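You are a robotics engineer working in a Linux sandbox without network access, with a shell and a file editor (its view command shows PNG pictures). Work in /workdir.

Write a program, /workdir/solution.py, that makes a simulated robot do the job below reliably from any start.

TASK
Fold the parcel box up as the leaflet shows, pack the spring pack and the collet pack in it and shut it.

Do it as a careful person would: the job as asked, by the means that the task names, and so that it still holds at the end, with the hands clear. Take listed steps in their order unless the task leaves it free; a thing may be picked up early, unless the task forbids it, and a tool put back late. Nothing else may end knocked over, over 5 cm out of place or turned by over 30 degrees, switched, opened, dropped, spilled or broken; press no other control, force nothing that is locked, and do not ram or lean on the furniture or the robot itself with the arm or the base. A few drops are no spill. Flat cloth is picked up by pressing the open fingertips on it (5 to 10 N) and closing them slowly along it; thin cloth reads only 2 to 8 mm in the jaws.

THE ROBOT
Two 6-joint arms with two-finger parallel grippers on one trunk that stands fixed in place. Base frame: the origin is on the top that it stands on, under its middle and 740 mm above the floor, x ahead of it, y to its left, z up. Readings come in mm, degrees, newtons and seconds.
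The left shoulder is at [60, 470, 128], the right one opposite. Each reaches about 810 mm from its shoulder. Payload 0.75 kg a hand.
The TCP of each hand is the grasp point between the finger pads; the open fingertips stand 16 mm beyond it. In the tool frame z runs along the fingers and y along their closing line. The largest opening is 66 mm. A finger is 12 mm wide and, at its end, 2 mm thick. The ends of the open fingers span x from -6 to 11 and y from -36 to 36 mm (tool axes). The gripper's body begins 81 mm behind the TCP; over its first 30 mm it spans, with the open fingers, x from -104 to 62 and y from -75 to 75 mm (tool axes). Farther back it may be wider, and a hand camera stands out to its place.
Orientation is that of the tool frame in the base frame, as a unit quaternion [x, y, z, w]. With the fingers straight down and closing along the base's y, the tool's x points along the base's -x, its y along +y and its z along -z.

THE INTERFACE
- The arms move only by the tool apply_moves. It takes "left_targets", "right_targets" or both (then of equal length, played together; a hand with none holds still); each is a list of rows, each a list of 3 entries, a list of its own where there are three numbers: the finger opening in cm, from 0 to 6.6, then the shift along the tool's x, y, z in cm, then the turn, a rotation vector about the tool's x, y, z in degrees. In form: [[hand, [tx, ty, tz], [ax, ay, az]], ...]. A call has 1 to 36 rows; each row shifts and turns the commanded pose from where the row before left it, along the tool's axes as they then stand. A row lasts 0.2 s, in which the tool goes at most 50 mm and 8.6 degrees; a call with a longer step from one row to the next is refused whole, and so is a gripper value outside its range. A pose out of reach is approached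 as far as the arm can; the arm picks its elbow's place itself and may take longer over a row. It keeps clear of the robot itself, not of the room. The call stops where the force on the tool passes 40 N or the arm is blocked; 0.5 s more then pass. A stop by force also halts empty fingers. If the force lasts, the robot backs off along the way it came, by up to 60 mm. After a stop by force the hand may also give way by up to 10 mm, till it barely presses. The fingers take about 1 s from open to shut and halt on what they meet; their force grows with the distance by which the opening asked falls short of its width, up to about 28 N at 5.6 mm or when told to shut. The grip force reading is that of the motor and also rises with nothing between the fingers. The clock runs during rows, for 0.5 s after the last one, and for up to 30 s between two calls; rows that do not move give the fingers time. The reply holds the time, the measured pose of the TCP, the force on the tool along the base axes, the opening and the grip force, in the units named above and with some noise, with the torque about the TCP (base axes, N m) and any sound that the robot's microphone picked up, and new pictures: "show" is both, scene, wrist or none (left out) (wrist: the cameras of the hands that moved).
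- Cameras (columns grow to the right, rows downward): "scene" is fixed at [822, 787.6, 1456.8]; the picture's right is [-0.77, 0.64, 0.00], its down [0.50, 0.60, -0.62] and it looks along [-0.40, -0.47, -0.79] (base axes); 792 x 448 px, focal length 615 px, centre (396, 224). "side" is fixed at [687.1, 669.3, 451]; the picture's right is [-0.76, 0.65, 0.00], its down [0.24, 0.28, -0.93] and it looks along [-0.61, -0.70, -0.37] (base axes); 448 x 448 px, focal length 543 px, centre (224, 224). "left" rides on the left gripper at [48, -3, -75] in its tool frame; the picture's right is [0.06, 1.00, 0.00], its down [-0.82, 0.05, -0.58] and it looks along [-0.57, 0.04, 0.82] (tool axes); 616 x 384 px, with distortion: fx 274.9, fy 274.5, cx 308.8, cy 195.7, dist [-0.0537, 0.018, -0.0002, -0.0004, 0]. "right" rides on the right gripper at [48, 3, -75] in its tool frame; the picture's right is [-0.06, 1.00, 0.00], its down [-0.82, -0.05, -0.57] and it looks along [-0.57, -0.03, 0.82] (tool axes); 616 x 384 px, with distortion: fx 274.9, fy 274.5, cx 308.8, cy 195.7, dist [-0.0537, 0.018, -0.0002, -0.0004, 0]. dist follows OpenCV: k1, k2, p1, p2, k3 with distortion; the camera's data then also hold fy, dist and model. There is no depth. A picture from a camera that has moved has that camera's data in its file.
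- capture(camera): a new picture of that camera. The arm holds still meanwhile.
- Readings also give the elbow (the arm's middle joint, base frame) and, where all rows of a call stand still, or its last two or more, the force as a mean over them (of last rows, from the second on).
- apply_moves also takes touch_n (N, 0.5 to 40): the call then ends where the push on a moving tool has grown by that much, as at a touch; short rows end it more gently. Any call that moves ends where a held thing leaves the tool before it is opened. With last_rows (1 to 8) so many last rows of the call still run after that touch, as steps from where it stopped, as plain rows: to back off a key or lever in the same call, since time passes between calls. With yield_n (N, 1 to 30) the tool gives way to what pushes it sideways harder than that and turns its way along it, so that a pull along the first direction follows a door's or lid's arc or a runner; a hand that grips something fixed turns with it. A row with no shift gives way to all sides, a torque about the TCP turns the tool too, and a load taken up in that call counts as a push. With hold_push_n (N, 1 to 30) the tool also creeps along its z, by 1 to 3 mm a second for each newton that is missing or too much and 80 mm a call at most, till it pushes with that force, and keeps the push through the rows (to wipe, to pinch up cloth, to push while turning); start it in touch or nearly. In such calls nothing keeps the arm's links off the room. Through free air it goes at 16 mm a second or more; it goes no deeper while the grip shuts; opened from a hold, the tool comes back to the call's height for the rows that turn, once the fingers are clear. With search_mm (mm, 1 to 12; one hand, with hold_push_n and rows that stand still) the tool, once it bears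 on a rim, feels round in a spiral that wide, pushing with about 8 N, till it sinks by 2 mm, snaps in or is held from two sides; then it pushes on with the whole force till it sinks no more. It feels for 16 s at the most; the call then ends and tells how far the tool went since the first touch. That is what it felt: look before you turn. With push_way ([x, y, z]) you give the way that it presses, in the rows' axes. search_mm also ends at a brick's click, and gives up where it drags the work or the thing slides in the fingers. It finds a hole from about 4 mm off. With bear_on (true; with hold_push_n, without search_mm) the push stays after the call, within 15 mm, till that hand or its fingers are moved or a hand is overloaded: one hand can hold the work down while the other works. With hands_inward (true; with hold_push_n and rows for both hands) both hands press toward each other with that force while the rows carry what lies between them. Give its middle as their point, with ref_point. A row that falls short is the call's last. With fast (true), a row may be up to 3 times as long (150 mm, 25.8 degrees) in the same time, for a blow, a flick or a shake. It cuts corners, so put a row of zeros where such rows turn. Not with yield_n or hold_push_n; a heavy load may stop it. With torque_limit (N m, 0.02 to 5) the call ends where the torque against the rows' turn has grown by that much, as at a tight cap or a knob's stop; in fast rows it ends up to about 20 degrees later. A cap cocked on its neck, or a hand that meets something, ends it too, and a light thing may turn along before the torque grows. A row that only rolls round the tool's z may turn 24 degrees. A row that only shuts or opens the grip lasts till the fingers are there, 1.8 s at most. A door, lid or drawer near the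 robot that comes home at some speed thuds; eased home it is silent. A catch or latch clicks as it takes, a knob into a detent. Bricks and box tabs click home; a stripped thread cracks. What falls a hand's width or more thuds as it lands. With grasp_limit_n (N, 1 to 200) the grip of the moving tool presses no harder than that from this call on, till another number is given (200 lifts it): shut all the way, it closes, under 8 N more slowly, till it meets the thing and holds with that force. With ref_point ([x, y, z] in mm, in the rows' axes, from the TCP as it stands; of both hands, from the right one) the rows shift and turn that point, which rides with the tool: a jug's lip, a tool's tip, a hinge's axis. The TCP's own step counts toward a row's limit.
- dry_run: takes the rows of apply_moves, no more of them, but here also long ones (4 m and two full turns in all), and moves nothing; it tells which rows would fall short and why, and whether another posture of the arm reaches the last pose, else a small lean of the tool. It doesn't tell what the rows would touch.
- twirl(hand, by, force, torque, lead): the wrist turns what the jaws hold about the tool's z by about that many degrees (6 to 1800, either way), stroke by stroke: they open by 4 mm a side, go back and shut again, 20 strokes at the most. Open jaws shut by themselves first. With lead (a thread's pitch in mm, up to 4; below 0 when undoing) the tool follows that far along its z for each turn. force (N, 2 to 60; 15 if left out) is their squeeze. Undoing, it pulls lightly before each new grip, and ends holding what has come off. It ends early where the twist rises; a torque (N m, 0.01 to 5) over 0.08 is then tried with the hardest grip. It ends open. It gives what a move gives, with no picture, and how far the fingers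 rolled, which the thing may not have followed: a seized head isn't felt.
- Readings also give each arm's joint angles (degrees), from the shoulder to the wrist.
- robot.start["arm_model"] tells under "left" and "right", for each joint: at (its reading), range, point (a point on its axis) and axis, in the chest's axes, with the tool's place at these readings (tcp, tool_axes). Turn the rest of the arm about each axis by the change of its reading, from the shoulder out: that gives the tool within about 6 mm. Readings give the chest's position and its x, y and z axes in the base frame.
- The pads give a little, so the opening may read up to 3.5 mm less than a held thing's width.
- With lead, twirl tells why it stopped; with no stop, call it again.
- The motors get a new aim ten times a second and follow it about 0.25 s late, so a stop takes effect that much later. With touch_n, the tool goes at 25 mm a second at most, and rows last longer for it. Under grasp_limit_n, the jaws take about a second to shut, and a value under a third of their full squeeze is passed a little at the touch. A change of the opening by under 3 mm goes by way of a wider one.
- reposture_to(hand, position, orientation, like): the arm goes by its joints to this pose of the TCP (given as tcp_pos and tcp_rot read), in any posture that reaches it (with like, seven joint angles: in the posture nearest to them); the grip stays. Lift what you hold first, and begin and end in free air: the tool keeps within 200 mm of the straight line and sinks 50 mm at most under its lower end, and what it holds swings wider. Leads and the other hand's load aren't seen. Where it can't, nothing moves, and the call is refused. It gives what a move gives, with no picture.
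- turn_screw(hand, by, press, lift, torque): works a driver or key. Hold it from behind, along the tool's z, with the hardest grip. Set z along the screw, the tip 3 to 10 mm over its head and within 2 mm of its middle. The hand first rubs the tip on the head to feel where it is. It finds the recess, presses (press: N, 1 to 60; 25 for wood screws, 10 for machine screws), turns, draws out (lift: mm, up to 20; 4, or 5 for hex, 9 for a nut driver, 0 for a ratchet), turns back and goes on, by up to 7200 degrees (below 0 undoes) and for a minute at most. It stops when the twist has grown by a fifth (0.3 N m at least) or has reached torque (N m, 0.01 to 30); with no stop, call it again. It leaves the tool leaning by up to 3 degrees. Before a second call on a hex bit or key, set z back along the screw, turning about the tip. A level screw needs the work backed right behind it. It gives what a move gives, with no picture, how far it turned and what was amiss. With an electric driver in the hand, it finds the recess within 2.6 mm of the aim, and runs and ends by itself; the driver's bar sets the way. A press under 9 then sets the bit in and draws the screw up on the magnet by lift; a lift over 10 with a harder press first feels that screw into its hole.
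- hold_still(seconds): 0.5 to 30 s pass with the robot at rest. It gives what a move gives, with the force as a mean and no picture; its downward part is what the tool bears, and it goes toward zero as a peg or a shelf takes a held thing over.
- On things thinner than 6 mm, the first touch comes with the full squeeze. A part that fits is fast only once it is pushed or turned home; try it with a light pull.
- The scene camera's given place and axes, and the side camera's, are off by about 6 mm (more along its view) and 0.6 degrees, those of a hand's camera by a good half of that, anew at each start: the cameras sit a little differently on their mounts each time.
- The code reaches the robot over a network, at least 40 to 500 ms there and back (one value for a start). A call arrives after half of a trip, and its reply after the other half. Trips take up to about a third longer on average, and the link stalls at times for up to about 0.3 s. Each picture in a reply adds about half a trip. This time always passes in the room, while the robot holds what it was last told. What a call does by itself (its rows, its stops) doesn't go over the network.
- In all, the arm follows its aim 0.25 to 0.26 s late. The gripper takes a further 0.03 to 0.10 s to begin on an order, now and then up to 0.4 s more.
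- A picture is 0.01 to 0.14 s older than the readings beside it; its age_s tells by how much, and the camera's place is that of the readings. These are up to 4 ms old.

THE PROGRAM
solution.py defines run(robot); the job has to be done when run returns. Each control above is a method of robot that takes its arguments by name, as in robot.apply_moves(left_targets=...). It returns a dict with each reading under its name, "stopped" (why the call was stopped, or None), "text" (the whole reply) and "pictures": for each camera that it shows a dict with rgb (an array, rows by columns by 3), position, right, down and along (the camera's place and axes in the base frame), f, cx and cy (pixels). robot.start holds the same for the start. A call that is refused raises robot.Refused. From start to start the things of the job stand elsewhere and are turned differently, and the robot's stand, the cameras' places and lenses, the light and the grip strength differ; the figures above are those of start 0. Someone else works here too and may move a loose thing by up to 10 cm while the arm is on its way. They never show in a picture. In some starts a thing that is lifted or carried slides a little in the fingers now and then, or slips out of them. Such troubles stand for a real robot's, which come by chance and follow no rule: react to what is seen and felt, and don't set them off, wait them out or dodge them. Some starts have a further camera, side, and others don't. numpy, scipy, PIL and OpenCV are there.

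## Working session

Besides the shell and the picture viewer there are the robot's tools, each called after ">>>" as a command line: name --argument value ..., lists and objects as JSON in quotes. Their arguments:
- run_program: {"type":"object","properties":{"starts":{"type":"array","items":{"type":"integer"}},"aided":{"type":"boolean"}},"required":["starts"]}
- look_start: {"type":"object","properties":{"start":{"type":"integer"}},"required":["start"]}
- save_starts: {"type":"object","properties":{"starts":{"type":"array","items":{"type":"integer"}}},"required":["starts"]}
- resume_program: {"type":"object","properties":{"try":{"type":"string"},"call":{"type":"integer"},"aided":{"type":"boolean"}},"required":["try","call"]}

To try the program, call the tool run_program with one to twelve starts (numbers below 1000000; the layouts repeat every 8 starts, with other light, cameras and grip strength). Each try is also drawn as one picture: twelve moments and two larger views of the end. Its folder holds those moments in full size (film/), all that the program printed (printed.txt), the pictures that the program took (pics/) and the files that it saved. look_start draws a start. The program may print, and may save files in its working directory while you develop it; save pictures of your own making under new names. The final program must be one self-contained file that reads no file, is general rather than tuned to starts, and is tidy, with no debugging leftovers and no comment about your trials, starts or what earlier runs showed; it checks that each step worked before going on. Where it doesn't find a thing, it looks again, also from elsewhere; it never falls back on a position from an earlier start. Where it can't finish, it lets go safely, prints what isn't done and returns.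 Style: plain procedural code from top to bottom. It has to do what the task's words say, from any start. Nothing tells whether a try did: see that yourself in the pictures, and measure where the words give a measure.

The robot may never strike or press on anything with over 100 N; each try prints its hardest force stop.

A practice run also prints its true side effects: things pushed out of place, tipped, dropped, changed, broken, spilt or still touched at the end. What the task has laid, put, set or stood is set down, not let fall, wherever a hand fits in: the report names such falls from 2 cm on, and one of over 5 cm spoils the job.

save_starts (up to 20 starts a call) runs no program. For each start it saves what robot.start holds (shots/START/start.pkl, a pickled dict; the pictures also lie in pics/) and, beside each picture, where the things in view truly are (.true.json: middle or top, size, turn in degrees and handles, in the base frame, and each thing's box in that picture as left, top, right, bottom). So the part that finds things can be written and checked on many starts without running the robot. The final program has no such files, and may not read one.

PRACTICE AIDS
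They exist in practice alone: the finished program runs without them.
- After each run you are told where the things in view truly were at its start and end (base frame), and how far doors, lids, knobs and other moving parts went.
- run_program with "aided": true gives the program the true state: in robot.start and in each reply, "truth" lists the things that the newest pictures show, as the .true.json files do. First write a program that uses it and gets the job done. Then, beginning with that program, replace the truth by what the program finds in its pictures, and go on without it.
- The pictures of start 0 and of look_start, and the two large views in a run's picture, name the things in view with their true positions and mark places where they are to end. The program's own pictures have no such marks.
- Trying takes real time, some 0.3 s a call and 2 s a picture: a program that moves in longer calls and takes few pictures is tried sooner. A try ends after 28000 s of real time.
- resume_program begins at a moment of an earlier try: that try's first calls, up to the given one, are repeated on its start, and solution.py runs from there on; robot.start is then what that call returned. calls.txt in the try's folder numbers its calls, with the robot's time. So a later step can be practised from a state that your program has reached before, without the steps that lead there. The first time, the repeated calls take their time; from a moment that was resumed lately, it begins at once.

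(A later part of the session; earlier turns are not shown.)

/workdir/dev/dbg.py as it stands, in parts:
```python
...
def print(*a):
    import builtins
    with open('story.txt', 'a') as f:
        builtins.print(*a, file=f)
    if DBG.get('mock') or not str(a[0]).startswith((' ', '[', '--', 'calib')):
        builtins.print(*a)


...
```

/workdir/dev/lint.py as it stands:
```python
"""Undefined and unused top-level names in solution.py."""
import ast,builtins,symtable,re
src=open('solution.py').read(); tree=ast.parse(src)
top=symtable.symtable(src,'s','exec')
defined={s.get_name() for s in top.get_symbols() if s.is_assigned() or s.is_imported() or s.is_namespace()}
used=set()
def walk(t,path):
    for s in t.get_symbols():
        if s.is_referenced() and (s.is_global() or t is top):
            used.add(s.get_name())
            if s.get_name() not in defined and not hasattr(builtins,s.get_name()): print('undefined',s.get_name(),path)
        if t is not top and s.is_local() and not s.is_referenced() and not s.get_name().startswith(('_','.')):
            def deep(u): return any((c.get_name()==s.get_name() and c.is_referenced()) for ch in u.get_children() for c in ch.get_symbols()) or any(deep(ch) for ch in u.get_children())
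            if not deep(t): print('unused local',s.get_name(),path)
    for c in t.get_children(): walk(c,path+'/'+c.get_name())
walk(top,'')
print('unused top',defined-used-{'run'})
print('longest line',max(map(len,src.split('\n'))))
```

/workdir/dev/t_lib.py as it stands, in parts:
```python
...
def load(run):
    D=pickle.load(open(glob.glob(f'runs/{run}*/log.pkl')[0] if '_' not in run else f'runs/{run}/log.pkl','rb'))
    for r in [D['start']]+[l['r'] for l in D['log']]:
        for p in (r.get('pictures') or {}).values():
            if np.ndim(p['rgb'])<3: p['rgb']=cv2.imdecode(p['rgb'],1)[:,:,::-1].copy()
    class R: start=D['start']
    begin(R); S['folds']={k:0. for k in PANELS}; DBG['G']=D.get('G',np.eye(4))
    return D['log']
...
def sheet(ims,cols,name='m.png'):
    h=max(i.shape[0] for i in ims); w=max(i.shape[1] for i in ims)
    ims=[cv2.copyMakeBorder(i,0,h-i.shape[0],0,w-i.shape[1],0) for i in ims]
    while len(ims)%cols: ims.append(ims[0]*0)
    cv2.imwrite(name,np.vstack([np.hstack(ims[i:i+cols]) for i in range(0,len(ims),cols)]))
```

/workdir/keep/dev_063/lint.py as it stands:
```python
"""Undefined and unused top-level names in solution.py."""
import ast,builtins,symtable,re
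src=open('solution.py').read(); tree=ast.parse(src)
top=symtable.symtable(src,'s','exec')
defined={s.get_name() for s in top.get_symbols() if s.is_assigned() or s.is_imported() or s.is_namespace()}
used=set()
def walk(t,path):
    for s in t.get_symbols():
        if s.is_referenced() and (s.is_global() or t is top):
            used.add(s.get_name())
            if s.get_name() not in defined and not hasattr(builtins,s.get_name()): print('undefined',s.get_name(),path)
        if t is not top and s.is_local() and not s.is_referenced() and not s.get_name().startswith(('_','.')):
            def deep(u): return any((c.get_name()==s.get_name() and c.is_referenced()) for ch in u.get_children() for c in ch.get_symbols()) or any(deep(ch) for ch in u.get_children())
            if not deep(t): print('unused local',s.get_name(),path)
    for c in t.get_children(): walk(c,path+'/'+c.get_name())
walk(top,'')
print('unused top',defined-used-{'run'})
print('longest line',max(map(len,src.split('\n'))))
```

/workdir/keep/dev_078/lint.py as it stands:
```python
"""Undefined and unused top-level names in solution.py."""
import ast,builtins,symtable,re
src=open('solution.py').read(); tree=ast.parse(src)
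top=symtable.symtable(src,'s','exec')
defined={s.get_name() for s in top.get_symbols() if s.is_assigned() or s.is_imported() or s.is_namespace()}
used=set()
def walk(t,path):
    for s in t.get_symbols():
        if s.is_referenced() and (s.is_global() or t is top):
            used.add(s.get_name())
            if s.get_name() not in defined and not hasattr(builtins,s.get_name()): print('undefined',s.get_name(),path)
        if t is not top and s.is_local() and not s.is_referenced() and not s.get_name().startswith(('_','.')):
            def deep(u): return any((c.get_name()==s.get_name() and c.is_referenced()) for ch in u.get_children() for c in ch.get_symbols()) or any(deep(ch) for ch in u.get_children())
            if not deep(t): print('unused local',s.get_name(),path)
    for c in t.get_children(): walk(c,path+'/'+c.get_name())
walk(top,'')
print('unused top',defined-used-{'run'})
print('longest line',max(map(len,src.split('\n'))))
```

View /workdir/runs/078_start75/film.png

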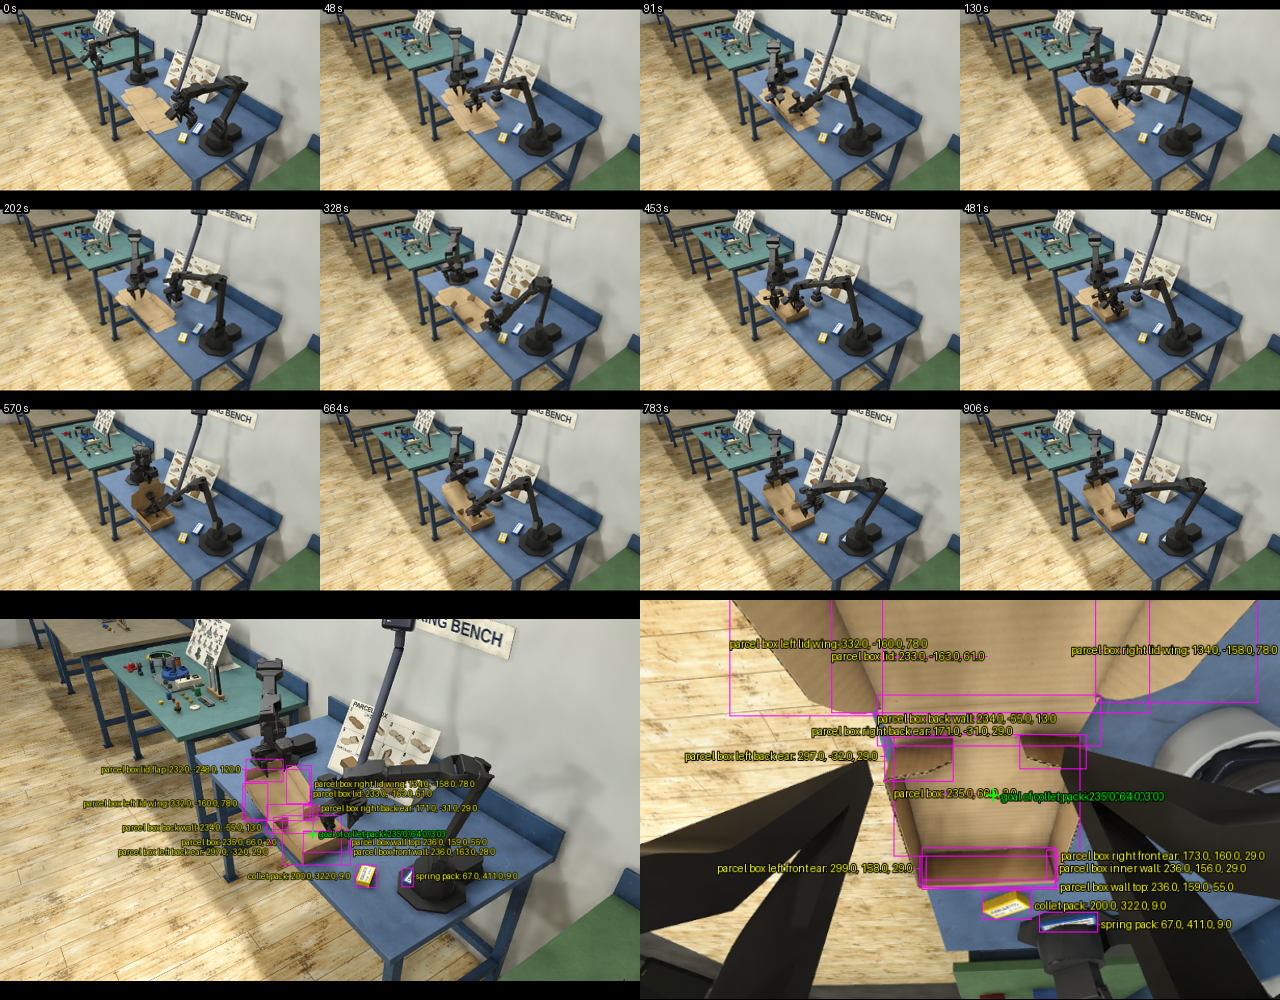

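```bash
cd /workdir
cat > dev/t_b75.py <<'E'
import sys; sys.path.insert(0,'dev')
from t_lib import *
L=load('078_start75')
ims=[]
for i in range(290,296):
    for k,p in (L[i]['r'].get('pictures') or {}).items():
        print(i,k)
        if k=='left' : ims.append(p['rgb'][::-1,::-1,::-1])
        if k=='scene': ims.append(cv2.resize(p['rgb'][180:372,380:688,::-1],None,fx=2,fy=2,interpolation=cv2.INTER_CUBIC))
sheet(ims,2)
E
python3 dev/t_b75.py; sed -n 140,260p dev/b_card.py; cat dev/exp16.py; cat dev/exp10.py; cat dev/resume.sh
```

```text
290 scene
291 right
291 left
293 left


def run(robot):
    begin(Counted(robot))
    h='left'; S['F'],S['K']=HANDS; S['box']=plan_frame(226,66,np.pi)
    hover(F=(tool([-130,200,140],-UP,[-1,0,0]),66))
    o=S[h]['pt'][0]*[1,1,0]
    print(' lim',np.degrees(S[h]['lim']).round().tolist(),o)
    def probe(az,lean,roll,g,z=20,skew=0):
        out=np.array([np.cos(np.radians(az)),np.sin(np.radians(az)),0])
        way=rotm([0,0,np.radians(skew)])@out
        R=frame(-tilted(way,lean),-way)@rotm([0,0,np.radians(roll)])
        rows=[];cur=S[h]['cmd']
        for r,zz in ((210,150),(210,z),(50,z)):
            T=mat(o+r*out+zz*UP-R@[3,0,16],R)
            D=inv(cur)@T; cur=T; rows.append([g/10,(D[:3,3]/10).tolist(),np.degrees(rotv(D[:3,:3])).tolist()])
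        try: t=robot.dry_run(left_targets=rows)['text']
        except robot.Refused as e: t='REF '+str(e)
        m=re.findall(r'row (\d): [^;]*?(body|reach|limit|joint|itself)[^;]*; short by ([\d.]+)',t)
        return 'ok' if 'short' not in t else '/'.join(f'{a}{b[0]}{float(c)+50*(a=="3"):.0f}' for a,b,c in m[:1]) or t[40:120]
    for lean,roll,g in [(10,0,0),(25,0,0),(25,0,66),(25,90,0),(25,90,66),(25,180,0),(35,0,0),(45,0,0),(55,0,0)]:
        print(' ',lean,roll,g,*[probe(az,lean,roll,g) for az in range(-150,-14,15)])
    for z in (5,12,30,45,60):
        print('  z',z,*[probe(az,25,0,0,z) for az in range(-150,-14,15)])
    for skew in (-60,-30,30,60):
        print('  skew',skew,*[probe(az,35,0,0,20,skew) for az in range(-150,-14,15)])


def run(robot):
    try:
        if 'BLOB' in globals() and robot.start['t'] > 1:
            first = restore(robot, BLOB)
        else:
            first = 0
            begin(Counted(robot))
            if not any(attempt('the survey', survey) for _ in range(3)):
                raise Stuck('the flat blank cannot be made out')
            look([S['folds']])
        for i, (what, *step) in list(enumerate(stages()))[first:globals().get('LAST', 99)]:
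            if i in globals().get('ONLY', range(99)):
                checkpoint(i)
                print('--', i, what, S['robot'].n)
                secure(what, *step)
        print('DONE')
    except (Stuck, Mishap) as e:
        print('STUCK', e)
    finally:
        dump()
#!/bin/bash
# resume.sh RUN_startS stage [last] [exp]: build solution.py that goes on from that stage's checkpoint; prints the call number
cd /workdir; dev/build.sh ${4:-exp10}
python3 - "$@" <<'P'
import sys,base64,pickle
b=open(f'runs/{sys.argv[1]}/ck{sys.argv[2]}.pkl','rb').read()
open('solution.py','a').write(f"\nBLOB = {base64.b64encode(b)!r}\nLAST = {sys.argv[3] if len(sys.argv)>3 else 99}\n")
print('try',sys.argv[1],'call',pickle.loads(b)['n'])
P
```

View /workdir/m.png

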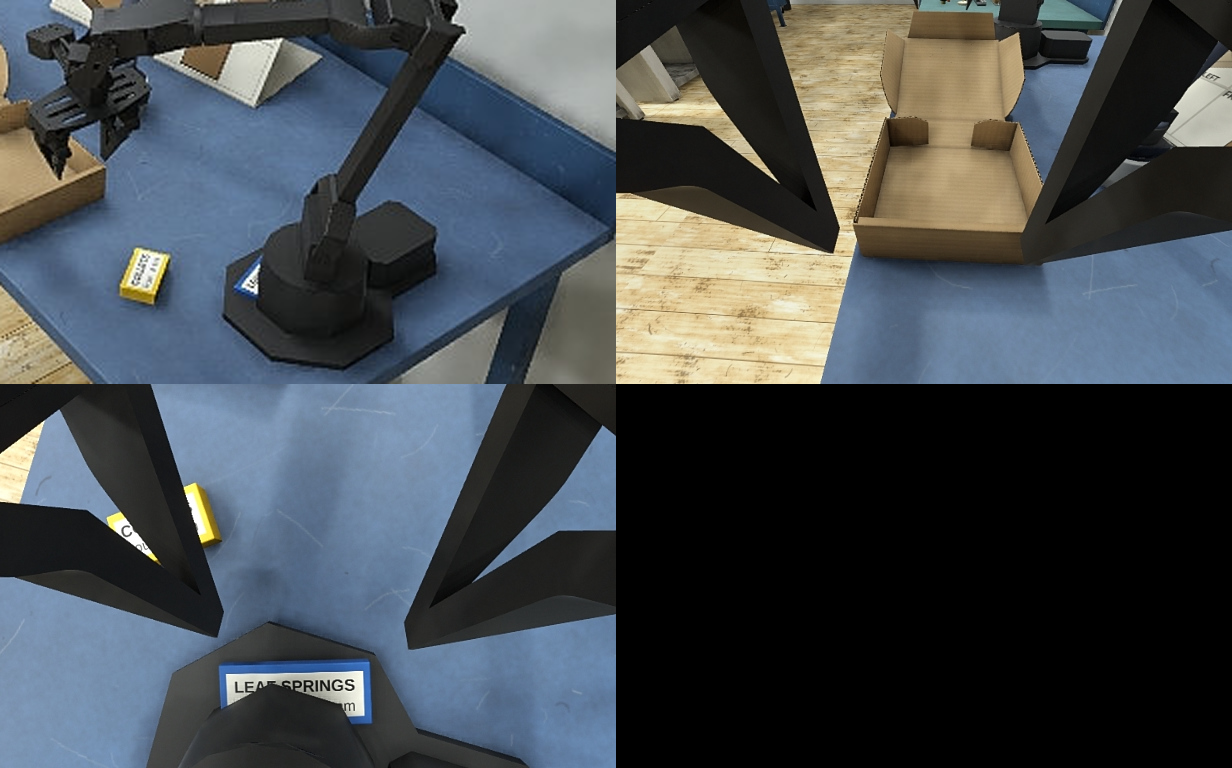

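```bash
cd /workdir; cat dev/t_moves.py; python3 dev/t_moves.py 2>&1 | tail -40; cat runs/061*/printed.txt | head -40
```

```text
"""List jumps of the packs in the logs."""
import pickle,glob,numpy as np,sys
for f in sorted(glob.glob('runs/*/log.pkl')):
    n=f.split('/')[1]
    if int(n[:3])<int(sys.argv[1]): continue
    try: D=pickle.load(open(f,'rb'))
    except Exception as e: continue
    last={}; out=[]
    for i,r in enumerate([D['start']]+[l['r'] for l in D['log']]):
        for t in r.get('truth') or []:
            if t['name'].endswith('pack'):
                c=np.array(t['centre'])
                if t['name'] in last and np.linalg.norm(c-last[t['name']][0])>8 and abs(c[2]-9)<1: out.append(f"{t['name'][:3]} {last[t['name']][0][:2].round()}->{c[:2].round()} t{last[t['name']][1]:.0f}-{r.get('t',-1):.0f}")
                last[t['name']]=c,r.get('t',-1)
    if out: print(n,*out,sep=' | ')
Traceback (most recent call last):
  File "/workdir/dev/t_moves.py", line 5, in <module>
    if int(n[:3])<int(sys.argv[1]): continue
                      ~~~~~~~~^^^
IndexError: list index out of range
```

```bash
cd /workdir; timeout 500 python3 dev/t_moves.py 53 2>&1 | cut -c1-260 | tail -50; ls runs | grep 061; cat runs/061*/story.txt | head -30
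```

```text
053_start32 | spr [ 79. 306.]->[ 93. 248.] t788-790
053_start33 | spr [ 13. 286.]->[ 20. 252.] t798-800
053_start37 | spr [  4. 331.]->[ 27. 242.] t806-809 | col [189. 345.]->[222. 311.] t860-863
054_start43 | spr [ 67. 313.]->[ 83. 249.] t729-731 | col [200. 322.]->[216. 304.] t779-781
054_start44 | spr [ 49. 296.]->[ 59. 250.] t736-738
055_start100 | spr [ 49. 296.]->[ 77. 248.] t60-62
055_start101 | spr [  4. 331.]->[ 59. 227.] t65-69 | col [189. 345.]->[237. 325.] t114-115 | col [237. 325.]->[256. 303.] t117-119
055_start102 | spr [ -2. 275.]->[ 71. 318.] t56-58 | spr [ 71. 318.]->[109. 246.] t97-100
055_start103 | col [  35. -340.]->[  28. -413.] t96-98 | col [  28. -413.]->[  26. -438.] t98-100
055_start104 | spr [ 79. 306.]->[ 88. 248.] t64-66
055_start105 | spr [ 13. 286.]->[ 35. 245.] t59-61
055_start107 | spr [ 67. 313.]->[ 73. 244.] t72-75 | col [200. 322.]->[218. 303.] t132-134
055_start108 | spr [ 49. 296.]->[ 77. 249.] t60-62
055_start109 | spr [  4. 331.]->[ 58. 226.] t60-64 | col [189. 345.]->[222. 311.] t108-110
055_start110 | spr [ -2. 275.]->[ 50. 304.] t54-56 | spr [ 50. 303.]->[ 83. 243.] t93-96
055_start111 | col [  35. -340.]->[  64. -243.] t91-95
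056_start43 | spr [ 67. 313.]->[ 67. 254.] t729-732 | spr [109. 198.]->[109. 198.] t760-762 | spr [109. 198.]->[ 80. 197.] t803-805 | col [200. 322.]->[215. 311.] t912-913
057_start43 | spr [ 67. 313.]->[ 68. 254.] t732-735
058_start43 | spr [ 67. 313.]->[ 67. 254.] t731-733 | spr [237. 174.]->[237. 214.] t765-766 | spr [237. 213.]->[236. 236.] t807-809
059_start48 | spr [ 79. 306.]->[102. 258.] t789-791
059_start49 | spr [ 13. 286.]->[ 23. 257.] t791-793
059_start51 | spr [ 67. 313.]->[ 65. 252.] t790-793 | col [200. 322.]->[217. 310.] t866-868
059_start52 | spr [ 49. 296.]->[ 51. 258.] t931-933
059_start53 | spr [  4. 331.]->[ 47. 393.] t801-803 | spr [ 47. 393.]->[ 52. 400.] t803-804
059_start55 | col [  34. -340.]->[  35. -257.] t794-797
062_start53 | spr [  4. 331.]->[ 47. 393.] t802-804 | spr [ 47. 393.]->[ 52. 400.] t804-806 | spr [ 52. 400.]->[ 58. 343.] t834-838 | spr [ 58. 343.]->[ 57. 253.] t864-867
064_start58 | spr [ 42. 239.]->[ 50. 245.] t756-758
064_start69 | spr [  4. 331.]->[ 21. 253.] t758-761 | col [189. 345.]->[218. 316.] t831-833
078_start72 | spr [ 79. 306.]->[ 97. 259.] t795-797
078_start73 | spr [ 13. 286.]->[ 25. 257.] t836-838
078_start75 | spr [ 67. 313.]->[ 67. 391.] t740-741 | spr [ 67. 391.]->[ 67. 411.] t741-742
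078_start76 | spr [ 49. 296.]->[ 48. 256.] t892-894
078_start77 | spr [  4. 331.]->[ 22. 252.] t889-892 | col [189. 345.]->[218. 316.] t971-973
078_start79 | col [  35. -340.]->[  34. -256.] t786-789
078_start80 | spr [ 79. 306.]->[101. 257.] t776-778
078_start81 | spr [ 13. 286.]->[ 23. 258.] t784-786
061_start2
 lim [[-175.0, 175.0], [-104.0, 70.0], [2.0, 178.0], [-175.0, 175.0], [-105.0, 126.0], [-175.0, 175.0]] [ 60. 470.   0.]
  10 0 0 2b12 3b167 3b117 3b120 3b120 3b116 3b120 3b120 3b118 3b121
  25 0 0 3b194 3b150 3b111 3b113 3b111 3b108 3b114 3b114 3b113 3b114
  25 0 66 3b194 3b150 3b111 3b113 3b111 3b108 3b114 3b114 3b113 3b114
  25 90 0 1j141 1j114 1j85 1j55 1j25 3b135 3b143 3b149 3b149 3b145
  25 90 66 1j141 1j114 1j85 1j55 1j25 3b135 3b143 3b149 3b149 3b145
  25 180 0 1j18 1j13 1j9 1j6 1j3 1j1 1j2 1j5 1j5 1j6
  35 0 0 3b190 3b140 3b109 3b112 3b110 3b106 3b111 3b111 3b110 3b111
  45 0 0 3b188 3b129 3b106 3b108 3b108 3b103 3b108 3b110 3b108 3b110
  55 0 0 3b184 3b122 3b104 3b106 3b105 3b101 3b106 3b107 3b106 3b108
  z 5 3b194 3b150 3b106 3b108 3b106 3b104 3b109 3b109 3b108 3b110
  z 12 3b194 3b150 3b107 3b110 3b108 3b105 3b111 3b111 3b110 3b111
  z 30 3b194 3b150 3b114 3b117 3b115 3b111 3b116 3b116 3b115 3b118
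  z 45 3b193 3b145 3b115 3b117 3b115 3b111 3b117 3b117 3b116 3b119
  z 60 3b192 3b137 3b115 3b117 3b115 3b111 3b118 3b118 3b117 3b118
  skew -60 1j159 1j131 1j100 3b148 3b150 3b146 3b139 3b144 3b147 3b151
  skew -30 1j171 3b171 3b126 3b129 3b129 3b124 3b116 3b122 3b129 3b131
  skew 30 3b166 3b130 3b128 3b120 3b116 3b125 3b130 3b130 3b126 3b123
  skew 60 3b149 3b149 3b147 3b142 3b140 3b148 3b152 3b150 3b148 3b145
```

```bash
cd /workdir; cat dev/d_steps.py; cat dev/final.sh
```

```text
# ---- Folding the box ----

def toward(h):
    """The way from the box toward this hand's shoulder."""
    return np.array([0, 1.0 if h == S['F'] else -1.0, 0])


def tilted(way, degrees):
    """The upward direction, tilted toward way."""
    return np.sin(np.radians(degrees)) * np.asarray(way, float) + np.cos(np.radians(degrees)) * UP


def raised(T, height):
    return mat(T[:3, 3] + height * UP, T[:3, :3])


def holding_pose(h, a, b, lean):
    """The pose in which a hand holds the card down at (a, b), leaning toward its shoulder."""
    return tool([a, b, 3], -tilted(toward(h), lean), toward(h), (8, 0, 16))


def rest_pose(h):
    return tool(toward(h) * 190 + [20, 0, 170], -tilted(toward(h), 10), toward(h))


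def hover(**poses):
    """Go through free air to where a step begins."""
    hands = [S[role] for role in poses]
    move({S[role]: [pose] for role, pose in poses.items()}, joints=True, rest=2)
    for h in hands:
        if apart(true_pose(h), goal(h))[0] > 6:
            print('ASTRAY', h, apart(true_pose(h), goal(h)))  # DEBUG
            doubt(h)
        learn(h)


def hold_down(h, T, force=22):
    """Lower the fingertips to pose T and press down there."""
    move({h: [(raised(T, 12), None)]}, free=[h])
    move({h: [(T, None), (pressed(h, T, -force * UP), None)]}, step=8)


def lift_off(h, T):
    move({h: [(T, None), (raised(T, 90), None)]})


def check_grip(h, least, most):
    """Make sure that a hand's opening fits what it should be holding."""
    if not least <= S['last'][h + '_grip_width'] <= most:
        raise Mishap(f"the {h} hand's grip reads {S['last'][h + '_grip_width']} mm")


def on_panel(name, folds, along, r, face=0):
    """A point r from a panel's crease, and the panel's outward direction, with the creases at these angles."""
    _, point, out, _ = PANELS[name]
    P, out = panel_pose(name, {**S['folds'], **folds}), np.array([*out, 0.0])
    return at(P, np.array([*point, 1.5 + 1.5 * face]) + along * np.abs(out[[1, 0, 2]]) + r * out), P[:3, :3] @ out


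def flap_grasp(name, folds, along, x, r=22, slant=0):
    """The grasp over the free edge of a panel, reaching to r from its crease."""
    p, way = on_panel(name, folds, along, r)
    return tool(p, -way - slant * np.array(x), x, (3, 0, 16))


def edge_finger(h, name, along, x, angle, r, lean, gap=66, force=0):
    """The pose and opening that put the outer fingertip under a flap, r from its crease, bearing on it with this force."""
    out = np.array([*PANELS[name][2], 0.0])
    tip = 3, np.sign(np.cross(-UP, x) @ out) * gap / 2, 16
    T = tool(on_panel(name, {name: angle}, along, r, -1)[0], -tilted(out, lean), x, tip)
    return pressed(h, T, force * tilted(-out, angle), tip), gap


def bend_over(h, name, along, x, r, start, most):
    """Pinch a flap that stands between the fingers and bend it far over, so that it stays up."""
    move({h: [(flap_grasp(name, {name: start}, along, x, r), grip) for grip in (14, 0)]}, step=6, rest=3)
    check_grip(h, 0.8, 12)
    other = HANDS[h == HANDS[0]]
    move({other: [(true_pose(other), 0), (true_pose(other) @ mat([0, 0, -90]), 0), (rest_pose(other), 66)]})
    move({h: [(flap_grasp(name, {name: t}, along, x, r), 0) for t in [*range(start, most, 10), *range(most, 79, -10)]]}, step=6)
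    move({h: [(None, 40)]}, rest=3)
    move({h: [(raised(goal(h), 80), None)]})


def seat_in_slit(s):
    """Take a back ear by its two edges: one fingertip against its outer edge, the other in the slit beside it."""
    h = S['K']
    for gap in (46.4, 45.6, 47.2, 44.8):
        tip = 3, np.sign(np.cross(-UP, toward(h))[0]) * s * gap / 2, 16

        def finger(lean, out=0, z=0, down=0, push=0):
            T = tool([s * (142.4 + out), -103, z], -tilted([s, 0, 0], lean), toward(h), tip)
            return pressed(h, T, [-s * push, 0, -down]), gap

        def height():
            return at(true_pose(h), np.multiply(tip, [1, np.linalg.det(S['box'][:3, :3]), 1]))[2]

        move({h: [finger(5, 5, 30), finger(5, 5, 10)]}, free=[h], rest=2)
        move({h: [finger(5, 5, 0, 5), finger(5, 5, 0, 5), finger(5, 0, 0, 5, 13)]}, step=5)
        bench = height()
        print('   set', gap, round(bench, 1), S['last'][h + '_grip_width'])  # DEBUG
        move({h: [finger(2, 0, 0, 6, 8), finger(-0.5, 0, 0, 14, 4)]}, step=5, rest=2)
        print('   seat', round(height(), 1), S['last'][h + '_grip_width'])  # DEBUG
        if height() < 2.5 + 0.4 * bench:
            move({h: [(finger(0, 0, 0, 7)[0], 0)]}, rest=3)
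            if 42 < S['last'][h + '_grip_width'] < 50:
                return
        move({h: [finger(0, 0, 0), finger(0, 1, 12)]}, step=5)
    raise Mishap('the finger does not find the slit beside the ear')


def fold_side(s):
    """Prise a side wall off the bench by its back ear, sweep it up and bend it over."""
    h, other, name = S['K'], S['F'], ('side', s)

    def pinch(angle, out=0, z=0):
        P = panel_pose(name, {name: angle})
        return tool(at(P, [s * (118.5 + out), -103, z]), -P[:3, 2], toward(h), (3, 0, 16))

    def finger(*place):
        return edge_finger(h, name, -72, toward(h), *place)

    hold = holding_pose(other, max(0, 155 - S['box'][0, 3]), 3, 50)
    hover(K=(pinch(0, 0, 90), 60), F=(hold @ mat([0, 0, -90]), 0))
    hold_down(other, hold, 20)
    if S['folds'][name] < 14:
        seat_in_slit(s)
        move({h: [(pinch(t), 0) for t in range(0, 41, 4)]}, step=3)
        edge('prised', h, name, -103, 53.1, 0)  # DEBUG
        check_grip(h, 42, 50)
        move({h: [(pinch(18), 0), (pinch(18, 2, 1), 52), (pinch(18, 3, 22), 52)]}, step=3)
    else:
        move({h: [finger(50, 90, 0)]})
    move({h: [finger(35, 66, 0), finger(14, 62, 8)]}, step=8, free=[h])
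    move({h: [finger(3, 59, 14), finger(3, 59, 14), finger(4, 43, 14)]}, step=5)
    edge('under', h, name, -72, 53.1, np.sign(np.cross(-UP, toward(h))[0]) * s)  # DEBUG
    move({h: [finger(t, 43 - t / 10, 14 - t / 20, 66 - t / 2, min(7, t / 3)) for t in range(10, 81, 10)]}, step=6)
    edge('swept', h, name, -72, 53.1, 0)  # DEBUG
    bend_over(h, name, -72, toward(h), 22, 80, 140)


def side_grasp(s, angle, height=0):
    """The grasp on a standing side wall, slanted toward the lid hand."""
    return raised(flap_grasp(('side', s), {('side', s): angle}, -42, toward(S['K']), 24, 0.62), height)


def take_side(s):
    h = S['K']
    hover(K=(side_grasp(s, 86, 80), 48))
    move({h: [(side_grasp(s, 86, 38), 48)]}, free=[h])
    move({h: [(side_grasp(s, 86), 48), (side_grasp(s, 86), 0)]}, step=12, rest=4)
    check_grip(h, 0.8, 6)


def release_side(s):
    move({S['K']: [(side_grasp(s, 86), 0), (side_grasp(s, 86), 40)]}, step=10, rest=3)
    move({S['K']: [(side_grasp(s, 86, 80), 40)]})


def crease_top():
    """Tip the blank to get a finger under the inner wall, and fold that over while the front wall is held down."""
    h, other, x = S['F'], S['K'], np.array([-1.0, 0, 0])

    def finger(*place):
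        return edge_finger(h, 'top', -10, x, *place)

    hold = holding_pose(other, -10, 117, 50)
    hover(F=(raised(finger(2, 70, 45)[0], 90), 66))
    move({h: [finger(5, 70, 45)]}, free=[h])
    take_side(-1)
    move({other: [(side_grasp(-1, 86, 40), 0)]}, step=10, rest=2)
    snap('tipped')
    move({h: [finger(6.5, 48, 45), finger(3, 47, 45)]}, step=6)
    release_side(-1)
    edge('propped', h, 'top', -10, 58.4, 1)  # DEBUG
    hover(K=(hold @ mat([0, 0, -90]), 0))
    hold_down(other, hold)
    edge('held', h, 'top', -10, 58.4, 1)  # DEBUG
    move({h: [finger(t, min(47, 58 - t * 0.3), 45 - t * 0.32, 66 - t * 0.6, t / 11) for t in np.linspace(8, 66, 8)]}, step=5)
    edge('swept', h, 'top', -10, 58.4, 1)  # DEBUG
    bend_over(h, 'top', -10, x, 27, 66, 140)


def slide_blank(to):
    """Slide the blank along the bench with both hands pressed on it."""
    def holds():
        return {S['F']: holding_pose(S['F'], 0, 20, 12), S['K']: holding_pose(S['K'], 0, -225, 12)}

    hover(**{role: (raised(holds()[S[role]], 90), 40) for role in 'FK'})
    move({h: [(raised(T, 12), 40)] for h, T in holds().items()}, free=HANDS)
    move({h: [(T, 40), (pressed(h, T, -12 * UP), 40)] for h, T in holds().items()}, step=8)
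    S['box'], drag = blend(S['box'], to, 1.12), {h: np.zeros(3) for h in HANDS}
    for _ in range(3):
        move({h: [(mat(drag[h]) @ pressed(h, T, -12 * UP), 40)] for h, T in holds().items()}, step=10, turn=2, rest=2)
        drag = {h: drag[h] + (T - true_pose(h))[:3, 3] * [1, 1, 0] for h, T in holds().items()}
    snap('slid')
    move({h: [(raised(T, 5), 40)] for h, T in holds().items()}, step=4)
    move({h: [(raised(T, 90), 40)] for h, T in holds().items()})
    S['box'] = to


def fold_ear(s, e):
    """Pinch an ear from above and bend it far inward, while the other hand holds the blank down."""
    name, (role, helper) = ('ear', s, e), 'FK'[::e]
    h, other = S[role], S[helper]

    def grasp(angle, lift=0, out=0):
        P = panel_pose(name, {('side', s): 85, name: angle})
        return tool(at(P, [s * (121 + lift), e * 127, 1.5 - out]), P[:3, :3] @ [-s, 0, 0], P[:3, :3] @ [0, e, 0], (3, 0, 16))

    hold, start = holding_pose(other, 0, -175 * e, 10), S['folds'][name]
    hover(**{role: (grasp(start, 80, 5), 48), helper: (raised(hold, 90), 50)})
    hold_down(other, hold, 15)
    move({h: [(grasp(start, 0, 5), 48), (grasp(start), 0)]}, step=12, rest=5)
    check_grip(h, 0.8, 6)
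    move({h: [(grasp(t), 0) for t in [*np.linspace(start, 144, 19), *range(134, 69, -8)]]}, turn=8)
    move({h: [(grasp(70), 24), (grasp(70), 24), (grasp(70, 80), 24)]})
    lift_off(other, hold)


def raise_front():
    """Get a fingertip under the front wall and push it up past upright."""
    h, other, out = S['F'], S['K'], np.array([0, 1.0, 0])

    def finger(p, lean):
        return tool(p, -tilted(out, lean), [-1, 0, 0], (3, 33, 16)), 66

    def push(angle):
        return finger(on_panel('front', dict(front=angle), 0, 44, -1)[0], 42 + angle / 8)

    hold = holding_pose(other, 0, -45, 30)
    hover(F=finger([0, 215, 90], 42), K=(raised(hold, 90), 0))
    hold_down(other, hold)
    move({h: [finger([0, 210, 45], 42), finger([0, 175, 9], 42), finger([0, 163, 4], 42)]}, step=12, free=[h])
    move({h: [push(t) for t in range(5, 101, 5)]}, step=6)
    snap('pushed')
    move({h: [push(t) for t in range(90, 39, -10)] + [finger([0, 160, 40], 45), finger([0, 170, 110], 40)]}, step=10)
    lift_off(other, hold)


def two_tips(outer, inner, a=0, x=-1):
    """The pose and opening that put the fingertips at these places (b, z), across the front wall."""
    d = np.subtract(outer, inner)
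    return tool([a, *np.add(outer, inner) / 2], [0, d[1], -d[0]], [x, 0, 0], (3, 0, 16)), np.linalg.norm(d) - 2


def front_pinch(lean=0):
    """The grasp from above across the double front wall."""
    return tool([0, 93, 14], -tilted([0, 1, 0], lean), [-1, 0, 0], (3, 0, 16))


def stand_side(s):
    """Turn a side wall upright, so that its ear springs in under the front wall's top."""
    take_side(s)
    move({S['K']: [(side_grasp(s, t), 0) for t in (90, 100)]}, turn=3, rest=4)
    snap('side'); where(S['K'])
    release_side(s)


def roll_front():
    """Stand the front wall up, roll the inner wall over the ears and rock it till its tabs click into their slots."""
    h, other = S['F'], S['K']
    front, top = S['folds']['front'], S['folds']['top'] + S['folds']['inner']

    def roof(front, top, above=0, force=0):
        inner, slope = at(panel_pose('top', dict(front=front, top=top)), [0, 197.6, 0])[1:], np.radians(max(135, front + top))
        T, gap = two_tips(inner - 44 * np.array([np.cos(slope), np.sin(slope)]), inner)
        return pressed(h, T @ mat([0, 0, -above]), -force * tilted([0, 1, 0], 90 - front), (3, 22, 16)), gap

    def straddle(outer, angle):
        T, gap = two_tips(outer, on_panel('inner', dict(front=90, top=90, inner=angle), 0, 42, -1)[0][1:])
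        return pressed(h, T, -6 * tilted([0, 1, 0], angle)), gap

    hold, S['clicks'] = holding_pose(other, 0, -70, 34), 0
    hover(F=roof(front, top, 50), K=(raised(hold, 90), 0))
    hold_down(other, hold)
    move({h: [roof(front, top, 10)]}, free=[h])
    move({h: [roof(front + t * (84 - front), top + t * (91 - top), 0, 4 + 16 * t * t) for t in np.linspace(0, 1, 9)]}, step=5, turn=3)
    snap('roof')
    mock_folds(front=90, top=85)  # DEBUG
    move({other: [(hold, 0), (raised(hold, 110), 0)]})
    for s in (-1, 1):
        stand_side(s)
    hover(K=(raised(hold, 90), 0))
    hold_down(other, hold)
    snap('held')
    move({h: [straddle((98, 60), 4), straddle((109, 58), 6), straddle((108, 36), 6), straddle((101, 16), 8)]}, step=5, turn=4)
    snap('astride')
    move({h: [straddle((99, 15), angle) for angle in (20, 35, 50, 65)]}, step=4, turn=3, rest=2)
    snap('rolled')
    move({h: [(front_pinch(), None)]}, step=2, turn=3, rest=2)
    move({h: [(None, 0)]}, rest=6)
    snap('pinched'); where(h)
    rock_home()
    lift_off(other, hold)


def rock_home():
    """Rock the pinched front wall till its tabs have clicked into their slots, and let it go."""
    h = S['F']
    for lean in (10, 12, 14):
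        if S['clicks'] < 2:
            move({h: [(front_pinch(t), 0) for t in (lean, lean, lean, 1 - lean)]}, turn=2, rest=3)
            snap(f'rock{lean}'); where(h)
    move({h: [(front_pinch(), 0)]}, turn=2)
    release_front()


def lock_tabs():
    """If the tabs have not been heard to click, pinch the front wall anew and rock it again."""
    if S['clicks'] < 2:
        hold = holding_pose(S['K'], 0, -70, 34)
        hover(K=(raised(hold, 90), 0))
        hold_down(S['K'], hold)
        pinch_front()
        rock_home()
        lift_off(S['K'], hold)
    if S['clicks'] < 2:
        raise Mishap('they have not clicked')
#!/bin/bash
# Build the final solution.py, without the debugging lines.
cd /workdir; cat dev/{h_head,a_core,b_card,c_see,d_steps,e_lid,f_main,g_run}.py | grep -vE '# DEBUG$|^\s*(snap|where)\(' > solution.py; python3 -m py_compile solution.py && (python3 -m pyflakes solution.py 2>/dev/null; wc -l solution.py)
```

```bash
cd /workdir; dev/final.sh; python3 dev/lint.py | grep -v "unused local"; awk 'length>140' solution.py | wc -l; grep -n "DEBUG\|dbg\|snap(\|where(h\|print(" solution.py; cp solution.py keep/final_079.py; mkdir -p keep/dev_079; cp dev/{h_head,a_core,b_card,c_see,d_steps,e_lid,f_main,g_run,dbg}.py keep/dev_079/
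```

```text
1516 solution.py
unused top set()
longest line 139
0
468:    return np.where(hit & (t > 0), t, np.inf).min(0)
689:        label = np.where(hidden, 0.4 * (hidden.sum(0) < 4), rim - along_sides(top[..., 0], 8))
1404:                print(f'While letting go: {mishap}.')
1446:        print(f'Trouble with {what}: {mishap}.')
1513:        print('The box is folded, packed and shut.')
1516:        print(f'Giving up, as {trouble}. Not done: ' + ', '.join(dict.fromkeys(step[0] for step in steps)) + '.')
```

>>> run_program --starts '[82,83,84,85,86,87,88,89,90,91,92,93]' --aided false

```text
start 82: the program ran to its end; ended at 916 s after 326 calls; force stops 0; side effects: none; picture: runs/082_start82/film.png
truly, at the start (base frame, mm): parcel box middle [190.0, -6.0, 2.0], turned 177.0 degrees; spring pack middle [42.0, 240.0, 9.0], turned -176.0 degrees; parcel box inside top [190.0, -8.0, 3.0], turned 177.0 degrees; collet pack middle [198.0, 307.0, 9.0], turned -153.0 degrees; parcel box left lid wing middle [284.0, -257.0, 2.0], turned to 0.0 degrees (shut 90.0, open 0.0); parcel box lid flap middle [170.0, -360.0, 2.0], turned to 0.0 degrees (shut 90.0, open 0.0); parcel box lid middle [176.0, -247.0, 2.0], turned to 0.0 degrees (shut 90.0, open 0.0); parcel box inner wall middle [201.0, 176.0, 2.0], turned to -0.0 degrees (shut 90.0, open 0.0); parcel box left back ear middle [301.0, -135.0, 2.0], turned to 0.0 degrees (shut 90.0, open 0.0); parcel box wall top middle [199.0, 147.0, 2.0], turned to -0.0 degrees (shut 90.0, open 0.0); parcel box left front ear middle [315.0, 110.0, 2.0], turned to -0.0 degrees (shut 90.0, open 0.0); parcel box front wall middle [197.0, 117.0, 2.0], turned to -0.0 degrees (shut 90.0, open 0.0); parcel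 box right lid wing middle [68.0, -244.0, 2.0], turned to 0.0 degrees (shut 90.0, open 0.0)
truly, at the end (base frame, mm): parcel box middle [233.0, 73.0, 2.0], turned -173.0 degrees; spring pack middle [238.0, 39.0, 12.0], turned -173.0 degrees; parcel box inside top [233.0, 71.0, 3.0], turned -173.0 degrees; collet pack middle [230.0, 107.0, 12.0], turned -174.0 degrees; parcel box wall top middle [221.0, 166.0, 55.0], turned to 84.6 degrees (shut 90.0, open 0.0); parcel box front wall middle [221.0, 169.0, 28.0], turned to 89.5 degrees (shut 90.0, open 0.0); parcel box inner wall middle [222.0, 162.0, 29.0], turned to 94.6 degrees (shut 90.0, open 0.0); parcel box left front ear middle [283.0, 173.0, 28.0], turned to 89.6 degrees (shut 90.0, open 0.0); parcel box back wall middle [244.0, -23.0, 28.0], turned to 90.4 degrees (shut 90.0, open 0.0); parcel box lid flap middle [222.0, 158.0, 26.0], turned to 88.7 degrees (shut 90.0, open 0.0); parcel box left back ear middle [306.0, -12.0, 28.0], turned to 90.0 degrees (shut 90.0, open 0.0); parcel box right front ear middle [159.0, 158.0, 28.0], turned to 89.6 degrees (shut 90.0, open 0.0); parcel box right back ear middle [182.0, -27.0, 28.0], turned to 90.0 degrees (shut 90.0, open 0.0); parcel box lid middle [233.0, 68.0, 51.0], turned to 91.6 degrees (shut 90.0, open 0.0); parcel box left lid wing middle [320.0, 81.0, 30.0], turned to 88.0 degrees (shut 90.0, open 0.0); parcel box left side middle [324.0, 84.0, 28.0], turned to 89.4 degrees (shut 90.0, open 0.0)
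truly, parts that move: parcel box left lid wing turns from 90 (shut) to 0 (open) degrees: 0 at the start, -0.1 to 107.7 on the way, 88 at the end; parcel box lid flap turns from 90 (shut) to 0 (open) degrees: 0 at the start, -10.5 to 126 on the way, 88.7 at the end; parcel box lid turns from 90 (shut) to 0 (open) degrees: 0 at the start, -1.4 to 91.6 on the way, 91.6 at the end; parcel box inner wall turns from 90 (shut) to 0 (open) degrees: -0 at the start, -0 to 100 on the way, 94.6 at the end; parcel box left back ear turns from 90 (shut) to 0 (open) degrees: 0 at the start, -1.3 to 139 on the way, 90 at the end; parcel box wall top turns from 90 (shut) to 0 (open) degrees: -0 at the start, -0.5 to 97.7 on the way, 84.6 at the end; parcel box left front ear turns from 90 (shut) to 0 (open) degrees: -0 at the start, -1.1 to 139.1 on the way, 89.6 at the end; parcel box front wall turns from 90 (shut) to 0 (open) degrees: -0 at the start, -0.1 to 96.4 on the way, 89.5 at the end
The box is folded, packed and shut.

start 83: the program ran to its end; ended at 940 s after 349 calls; force stops 0; side effects: none; picture: runs/082_start83/film.png
truly, at the start (base frame, mm): parcel box middle [211.0, -2.0, 2.0], turned 173.0 degrees; spring pack middle [67.0, 313.0, 9.0], turned -155.0 degrees; parcel box inside top [210.0, -4.0, 3.0], turned 173.0 degrees; collet pack middle [200.0, 322.0, 9.0], turned -144.0 degrees; parcel box left lid wing middle [287.0, -258.0, 2.0], turned to 0.0 degrees (shut 90.0, open 0.0); parcel box lid flap middle [166.0, -354.0, 2.0], turned to 0.0 degrees (shut 90.0, open 0.0); parcel box inner wall middle [234.0, 179.0, 2.0], turned to -0.0 degrees (shut 90.0, open 0.0); parcel box wall top middle [230.0, 150.0, 2.0], turned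 to -0.0 degrees (shut 90.0, open 0.0); parcel box lid middle [180.0, -241.0, 2.0], turned to 0.0 degrees (shut 90.0, open 0.0); parcel box left front ear middle [343.0, 105.0, 2.0], turned to -0.0 degrees (shut 90.0, open 0.0); parcel box front wall middle [226.0, 120.0, 2.0], turned to -0.0 degrees (shut 90.0, open 0.0); parcel box left back ear middle [312.0, -138.0, 2.0], turned to 0.0 degrees (shut 90.0, open 0.0); parcel box right front ear middle [109.0, 134.0, 2.0], turned to -0.0 degrees (shut 90.0, open 0.0); parcel box back wall middle [195.0, -124.0, 2.0], turned to -0.0 degrees (shut 90.0, open 0.0); parcel box right lid wing middle [73.0, -231.0, 2.0], turned to 0.0 degrees (shut 90.0, open 0.0)
truly, at the end (base frame, mm): parcel box middle [240.0, 82.0, 2.0], turned -174.0 degrees; spring pack middle [244.0, 48.0, 12.0], turned -175.0 degrees; parcel box inside top [240.0, 81.0, 3.0], turned -174.0 degrees; collet pack middle [238.0, 115.0, 12.0], turned -174.0 degrees; parcel box wall top middle [230.0, 175.0, 55.0], turned to 83.9 degrees (shut 90.0, open 0.0); parcel box front wall middle [230.0, 179.0, 28.0], turned to 89.5 degrees (shut 90.0, open 0.0); parcel box inner wall middle [231.0, 172.0, 29.0], turned to 95.3 degrees (shut 90.0, open 0.0); parcel box lid flap middle [231.0, 168.0, 29.0], turned to 89.7 degrees (shut 90.0, open 0.0); parcel box left front ear middle [292.0, 182.0, 28.0], turned to 89.6 degrees (shut 90.0, open 0.0); parcel box back wall middle [250.0, -14.0, 28.0], turned to 90.5 degrees (shut 90.0, open 0.0); parcel box left back ear middle [312.0, -4.0, 28.0], turned to 90.0 degrees (shut 90.0, open 0.0); parcel box right front ear middle [168.0, 169.0, 28.0], turned to 89.6 degrees (shut 90.0, open 0.0); parcel box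 right back ear middle [187.0, -17.0, 28.0], turned to 90.0 degrees (shut 90.0, open 0.0); parcel box lid middle [240.0, 78.0, 53.0], turned to 90.6 degrees (shut 90.0, open 0.0); parcel box left lid wing middle [327.0, 90.0, 32.0], turned to 88.0 degrees (shut 90.0, open 0.0); parcel box left side middle [331.0, 92.0, 28.0], turned to 89.3 degrees (shut 90.0, open 0.0)
truly, parts that move: parcel box left lid wing turns from 90 (shut) to 0 (open) degrees: 0 at the start, 0 to 108.1 on the way, 88 at the end; parcel box lid flap turns from 90 (shut) to 0 (open) degrees: 0 at the start, -11.6 to 128.8 on the way, 89.7 at the end; parcel box inner wall turns from 90 (shut) to 0 (open) degrees: -0 at the start, -0 to 100.5 on the way, 95.3 at the end; parcel box wall top turns from 90 (shut) to 0 (open) degrees: -0 at the start, -0.4 to 97 on the way, 83.9 at the end; parcel box lid turns from 90 (shut) to 0 (open) degrees: 0 at the start, -1.5 to 90.6 on the way, 90.6 at the end; parcel box left front ear turns from 90 (shut) to 0 (open) degrees: -0 at the start, -1.1 to 140.4 on the way, 89.6 at the end; parcel box front wall turns from 90 (shut) to 0 (open) degrees: -0 at the start, -0 to 97.1 on the way, 89.5 at the end; parcel box left back ear turns from 90 (shut) to 0 (open) degrees: 0 at the start, -1.2 to 139 on the way, 90 at the end
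The box is folded, packed and shut.

start 84: the program ran to its end; ended at 1046 s after 370 calls; force stops 0; side effects: none; picture: runs/082_start84/film.png
truly, at the start (base frame, mm): parcel box middle [203.0, -36.0, 2.0], turned -164.0 degrees; spring pack middle [49.0, 296.0, 9.0], turned 148.0 degrees; parcel box inside top [203.0, -37.0, 3.0], turned -164.0 degrees; collet pack middle [267.0, 272.0, 9.0], turned 178.0 degrees; parcel box left side middle [316.0, -3.0, 2.0], turned to 0.0 degrees (shut 90.0, open 0.0); parcel box left front ear middle [282.0, 115.0, 2.0], turned to -0.0 degrees (shut 90.0, open 0.0); parcel box front wall middle [169.0, 83.0, 2.0], turned to -0.0 degrees (shut 90.0, open 0.0); parcel box left back ear middle [350.0, -120.0, 2.0], turned to 0.0 degrees (shut 90.0, open 0.0); parcel box wall top middle [160.0, 111.0, 2.0], turned to -0.0 degrees (shut 90.0, open 0.0); parcel box back wall middle [237.0, -154.0, 2.0], turned to -0.0 degrees (shut 90.0, open 0.0); parcel box inner wall middle [152.0, 140.0, 2.0], turned to -0.0 degrees (shut 90.0, open 0.0); parcel box right side middle [89.0, -69.0, 2.0], turned to 0.0 degrees (shut 90.0, open 0.0); parcel box right front ear middle [55.0, 49.0, 2.0], turned to -0.0 degrees (shut 90.0, open 0.0); parcel box right back ear middle [124.0, -186.0, 2.0], turned to 0.0 degrees (shut 90.0, open 0.0); parcel box left lid wing middle [375.0, -241.0, 2.0], turned to 0.0 degrees (shut 90.0, open 0.0); parcel box lid middle [270.0, -267.0, 2.0], turned to -0.0 degrees (shut 90.0, open 0.0)
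truly, at the end (base frame, mm): parcel box middle [236.0, 81.0, 2.0], turned -175.0 degrees; spring pack middle [239.0, 47.0, 12.0], turned -174.0 degrees; parcel box inside top [236.0, 80.0, 3.0], turned -175.0 degrees; collet pack middle [237.0, 114.0, 12.0], turned -176.0 degrees; parcel box wall top middle [227.0, 174.0, 55.0], turned to 83.2 degrees (shut 90.0, open 0.0); parcel box front wall middle [227.0, 178.0, 28.0], turned to 89.5 degrees (shut 90.0, open 0.0); parcel box inner wall middle [228.0, 171.0, 29.0], turned to 96.0 degrees (shut 90.0, open 0.0); parcel box left front ear middle [290.0, 180.0, 28.0], turned to 89.6 degrees (shut 90.0, open 0.0); parcel box back wall middle [245.0, -15.0, 28.0], turned to 90.5 degrees (shut 90.0, open 0.0); parcel box lid flap middle [228.0, 167.0, 26.0], turned to 88.7 degrees (shut 90.0, open 0.0); parcel box left back ear middle [307.0, -6.0, 28.0], turned to 90.0 degrees (shut 90.0, open 0.0); parcel box right front ear middle [165.0, 169.0, 28.0], turned to 89.6 degrees (shut 90.0, open 0.0); parcel box right back ear middle [182.0, -17.0, 28.0], turned to 90.0 degrees (shut 90.0, open 0.0); parcel box lid middle [236.0, 77.0, 51.0], turned to 91.6 degrees (shut 90.0, open 0.0); parcel box left lid wing middle [323.0, 87.0, 30.0], turned to 88.0 degrees (shut 90.0, open 0.0); parcel box left side middle [327.0, 90.0, 28.0], turned to 89.4 degrees (shut 90.0, open 0.0)
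truly, parts that move: parcel box left side turns from 90 (shut) to 0 (open) degrees: 0 at the start, 0 to 91.5 on the way, 89.4 at the end; parcel box left front ear turns from 90 (shut) to 0 (open) degrees: -0 at the start, -0.9 to 139.8 on the way, 89.6 at the end; parcel box front wall turns from 90 (shut) to 0 (open) degrees: -0 at the start, -0.2 to 98 on the way, 89.5 at the end; parcel box left back ear turns from 90 (shut) to 0 (open) degrees: 0 at the start, -0.9 to 138.7 on the way, 90 at the end; parcel box wall top turns from 90 (shut) to 0 (open) degrees: -0 at the start, -0.5 to 97 on the way, 83.2 at the end; parcel box back wall turns from 90 (shut) to 0 (open) degrees: -0 at the start, -0.5 to 90.5 on the way, 90.5 at the end; parcel box inner wall turns from 90 (shut) to 0 (open) degrees: -0 at the start, -0 to 100.6 on the way, 96 at the end; parcel box right side turns from 90 (shut) to 0 (open) degrees: 0 at the start, 0 to 91.5 on the way, 89.4 at the end
The box is folded, packed and shut.

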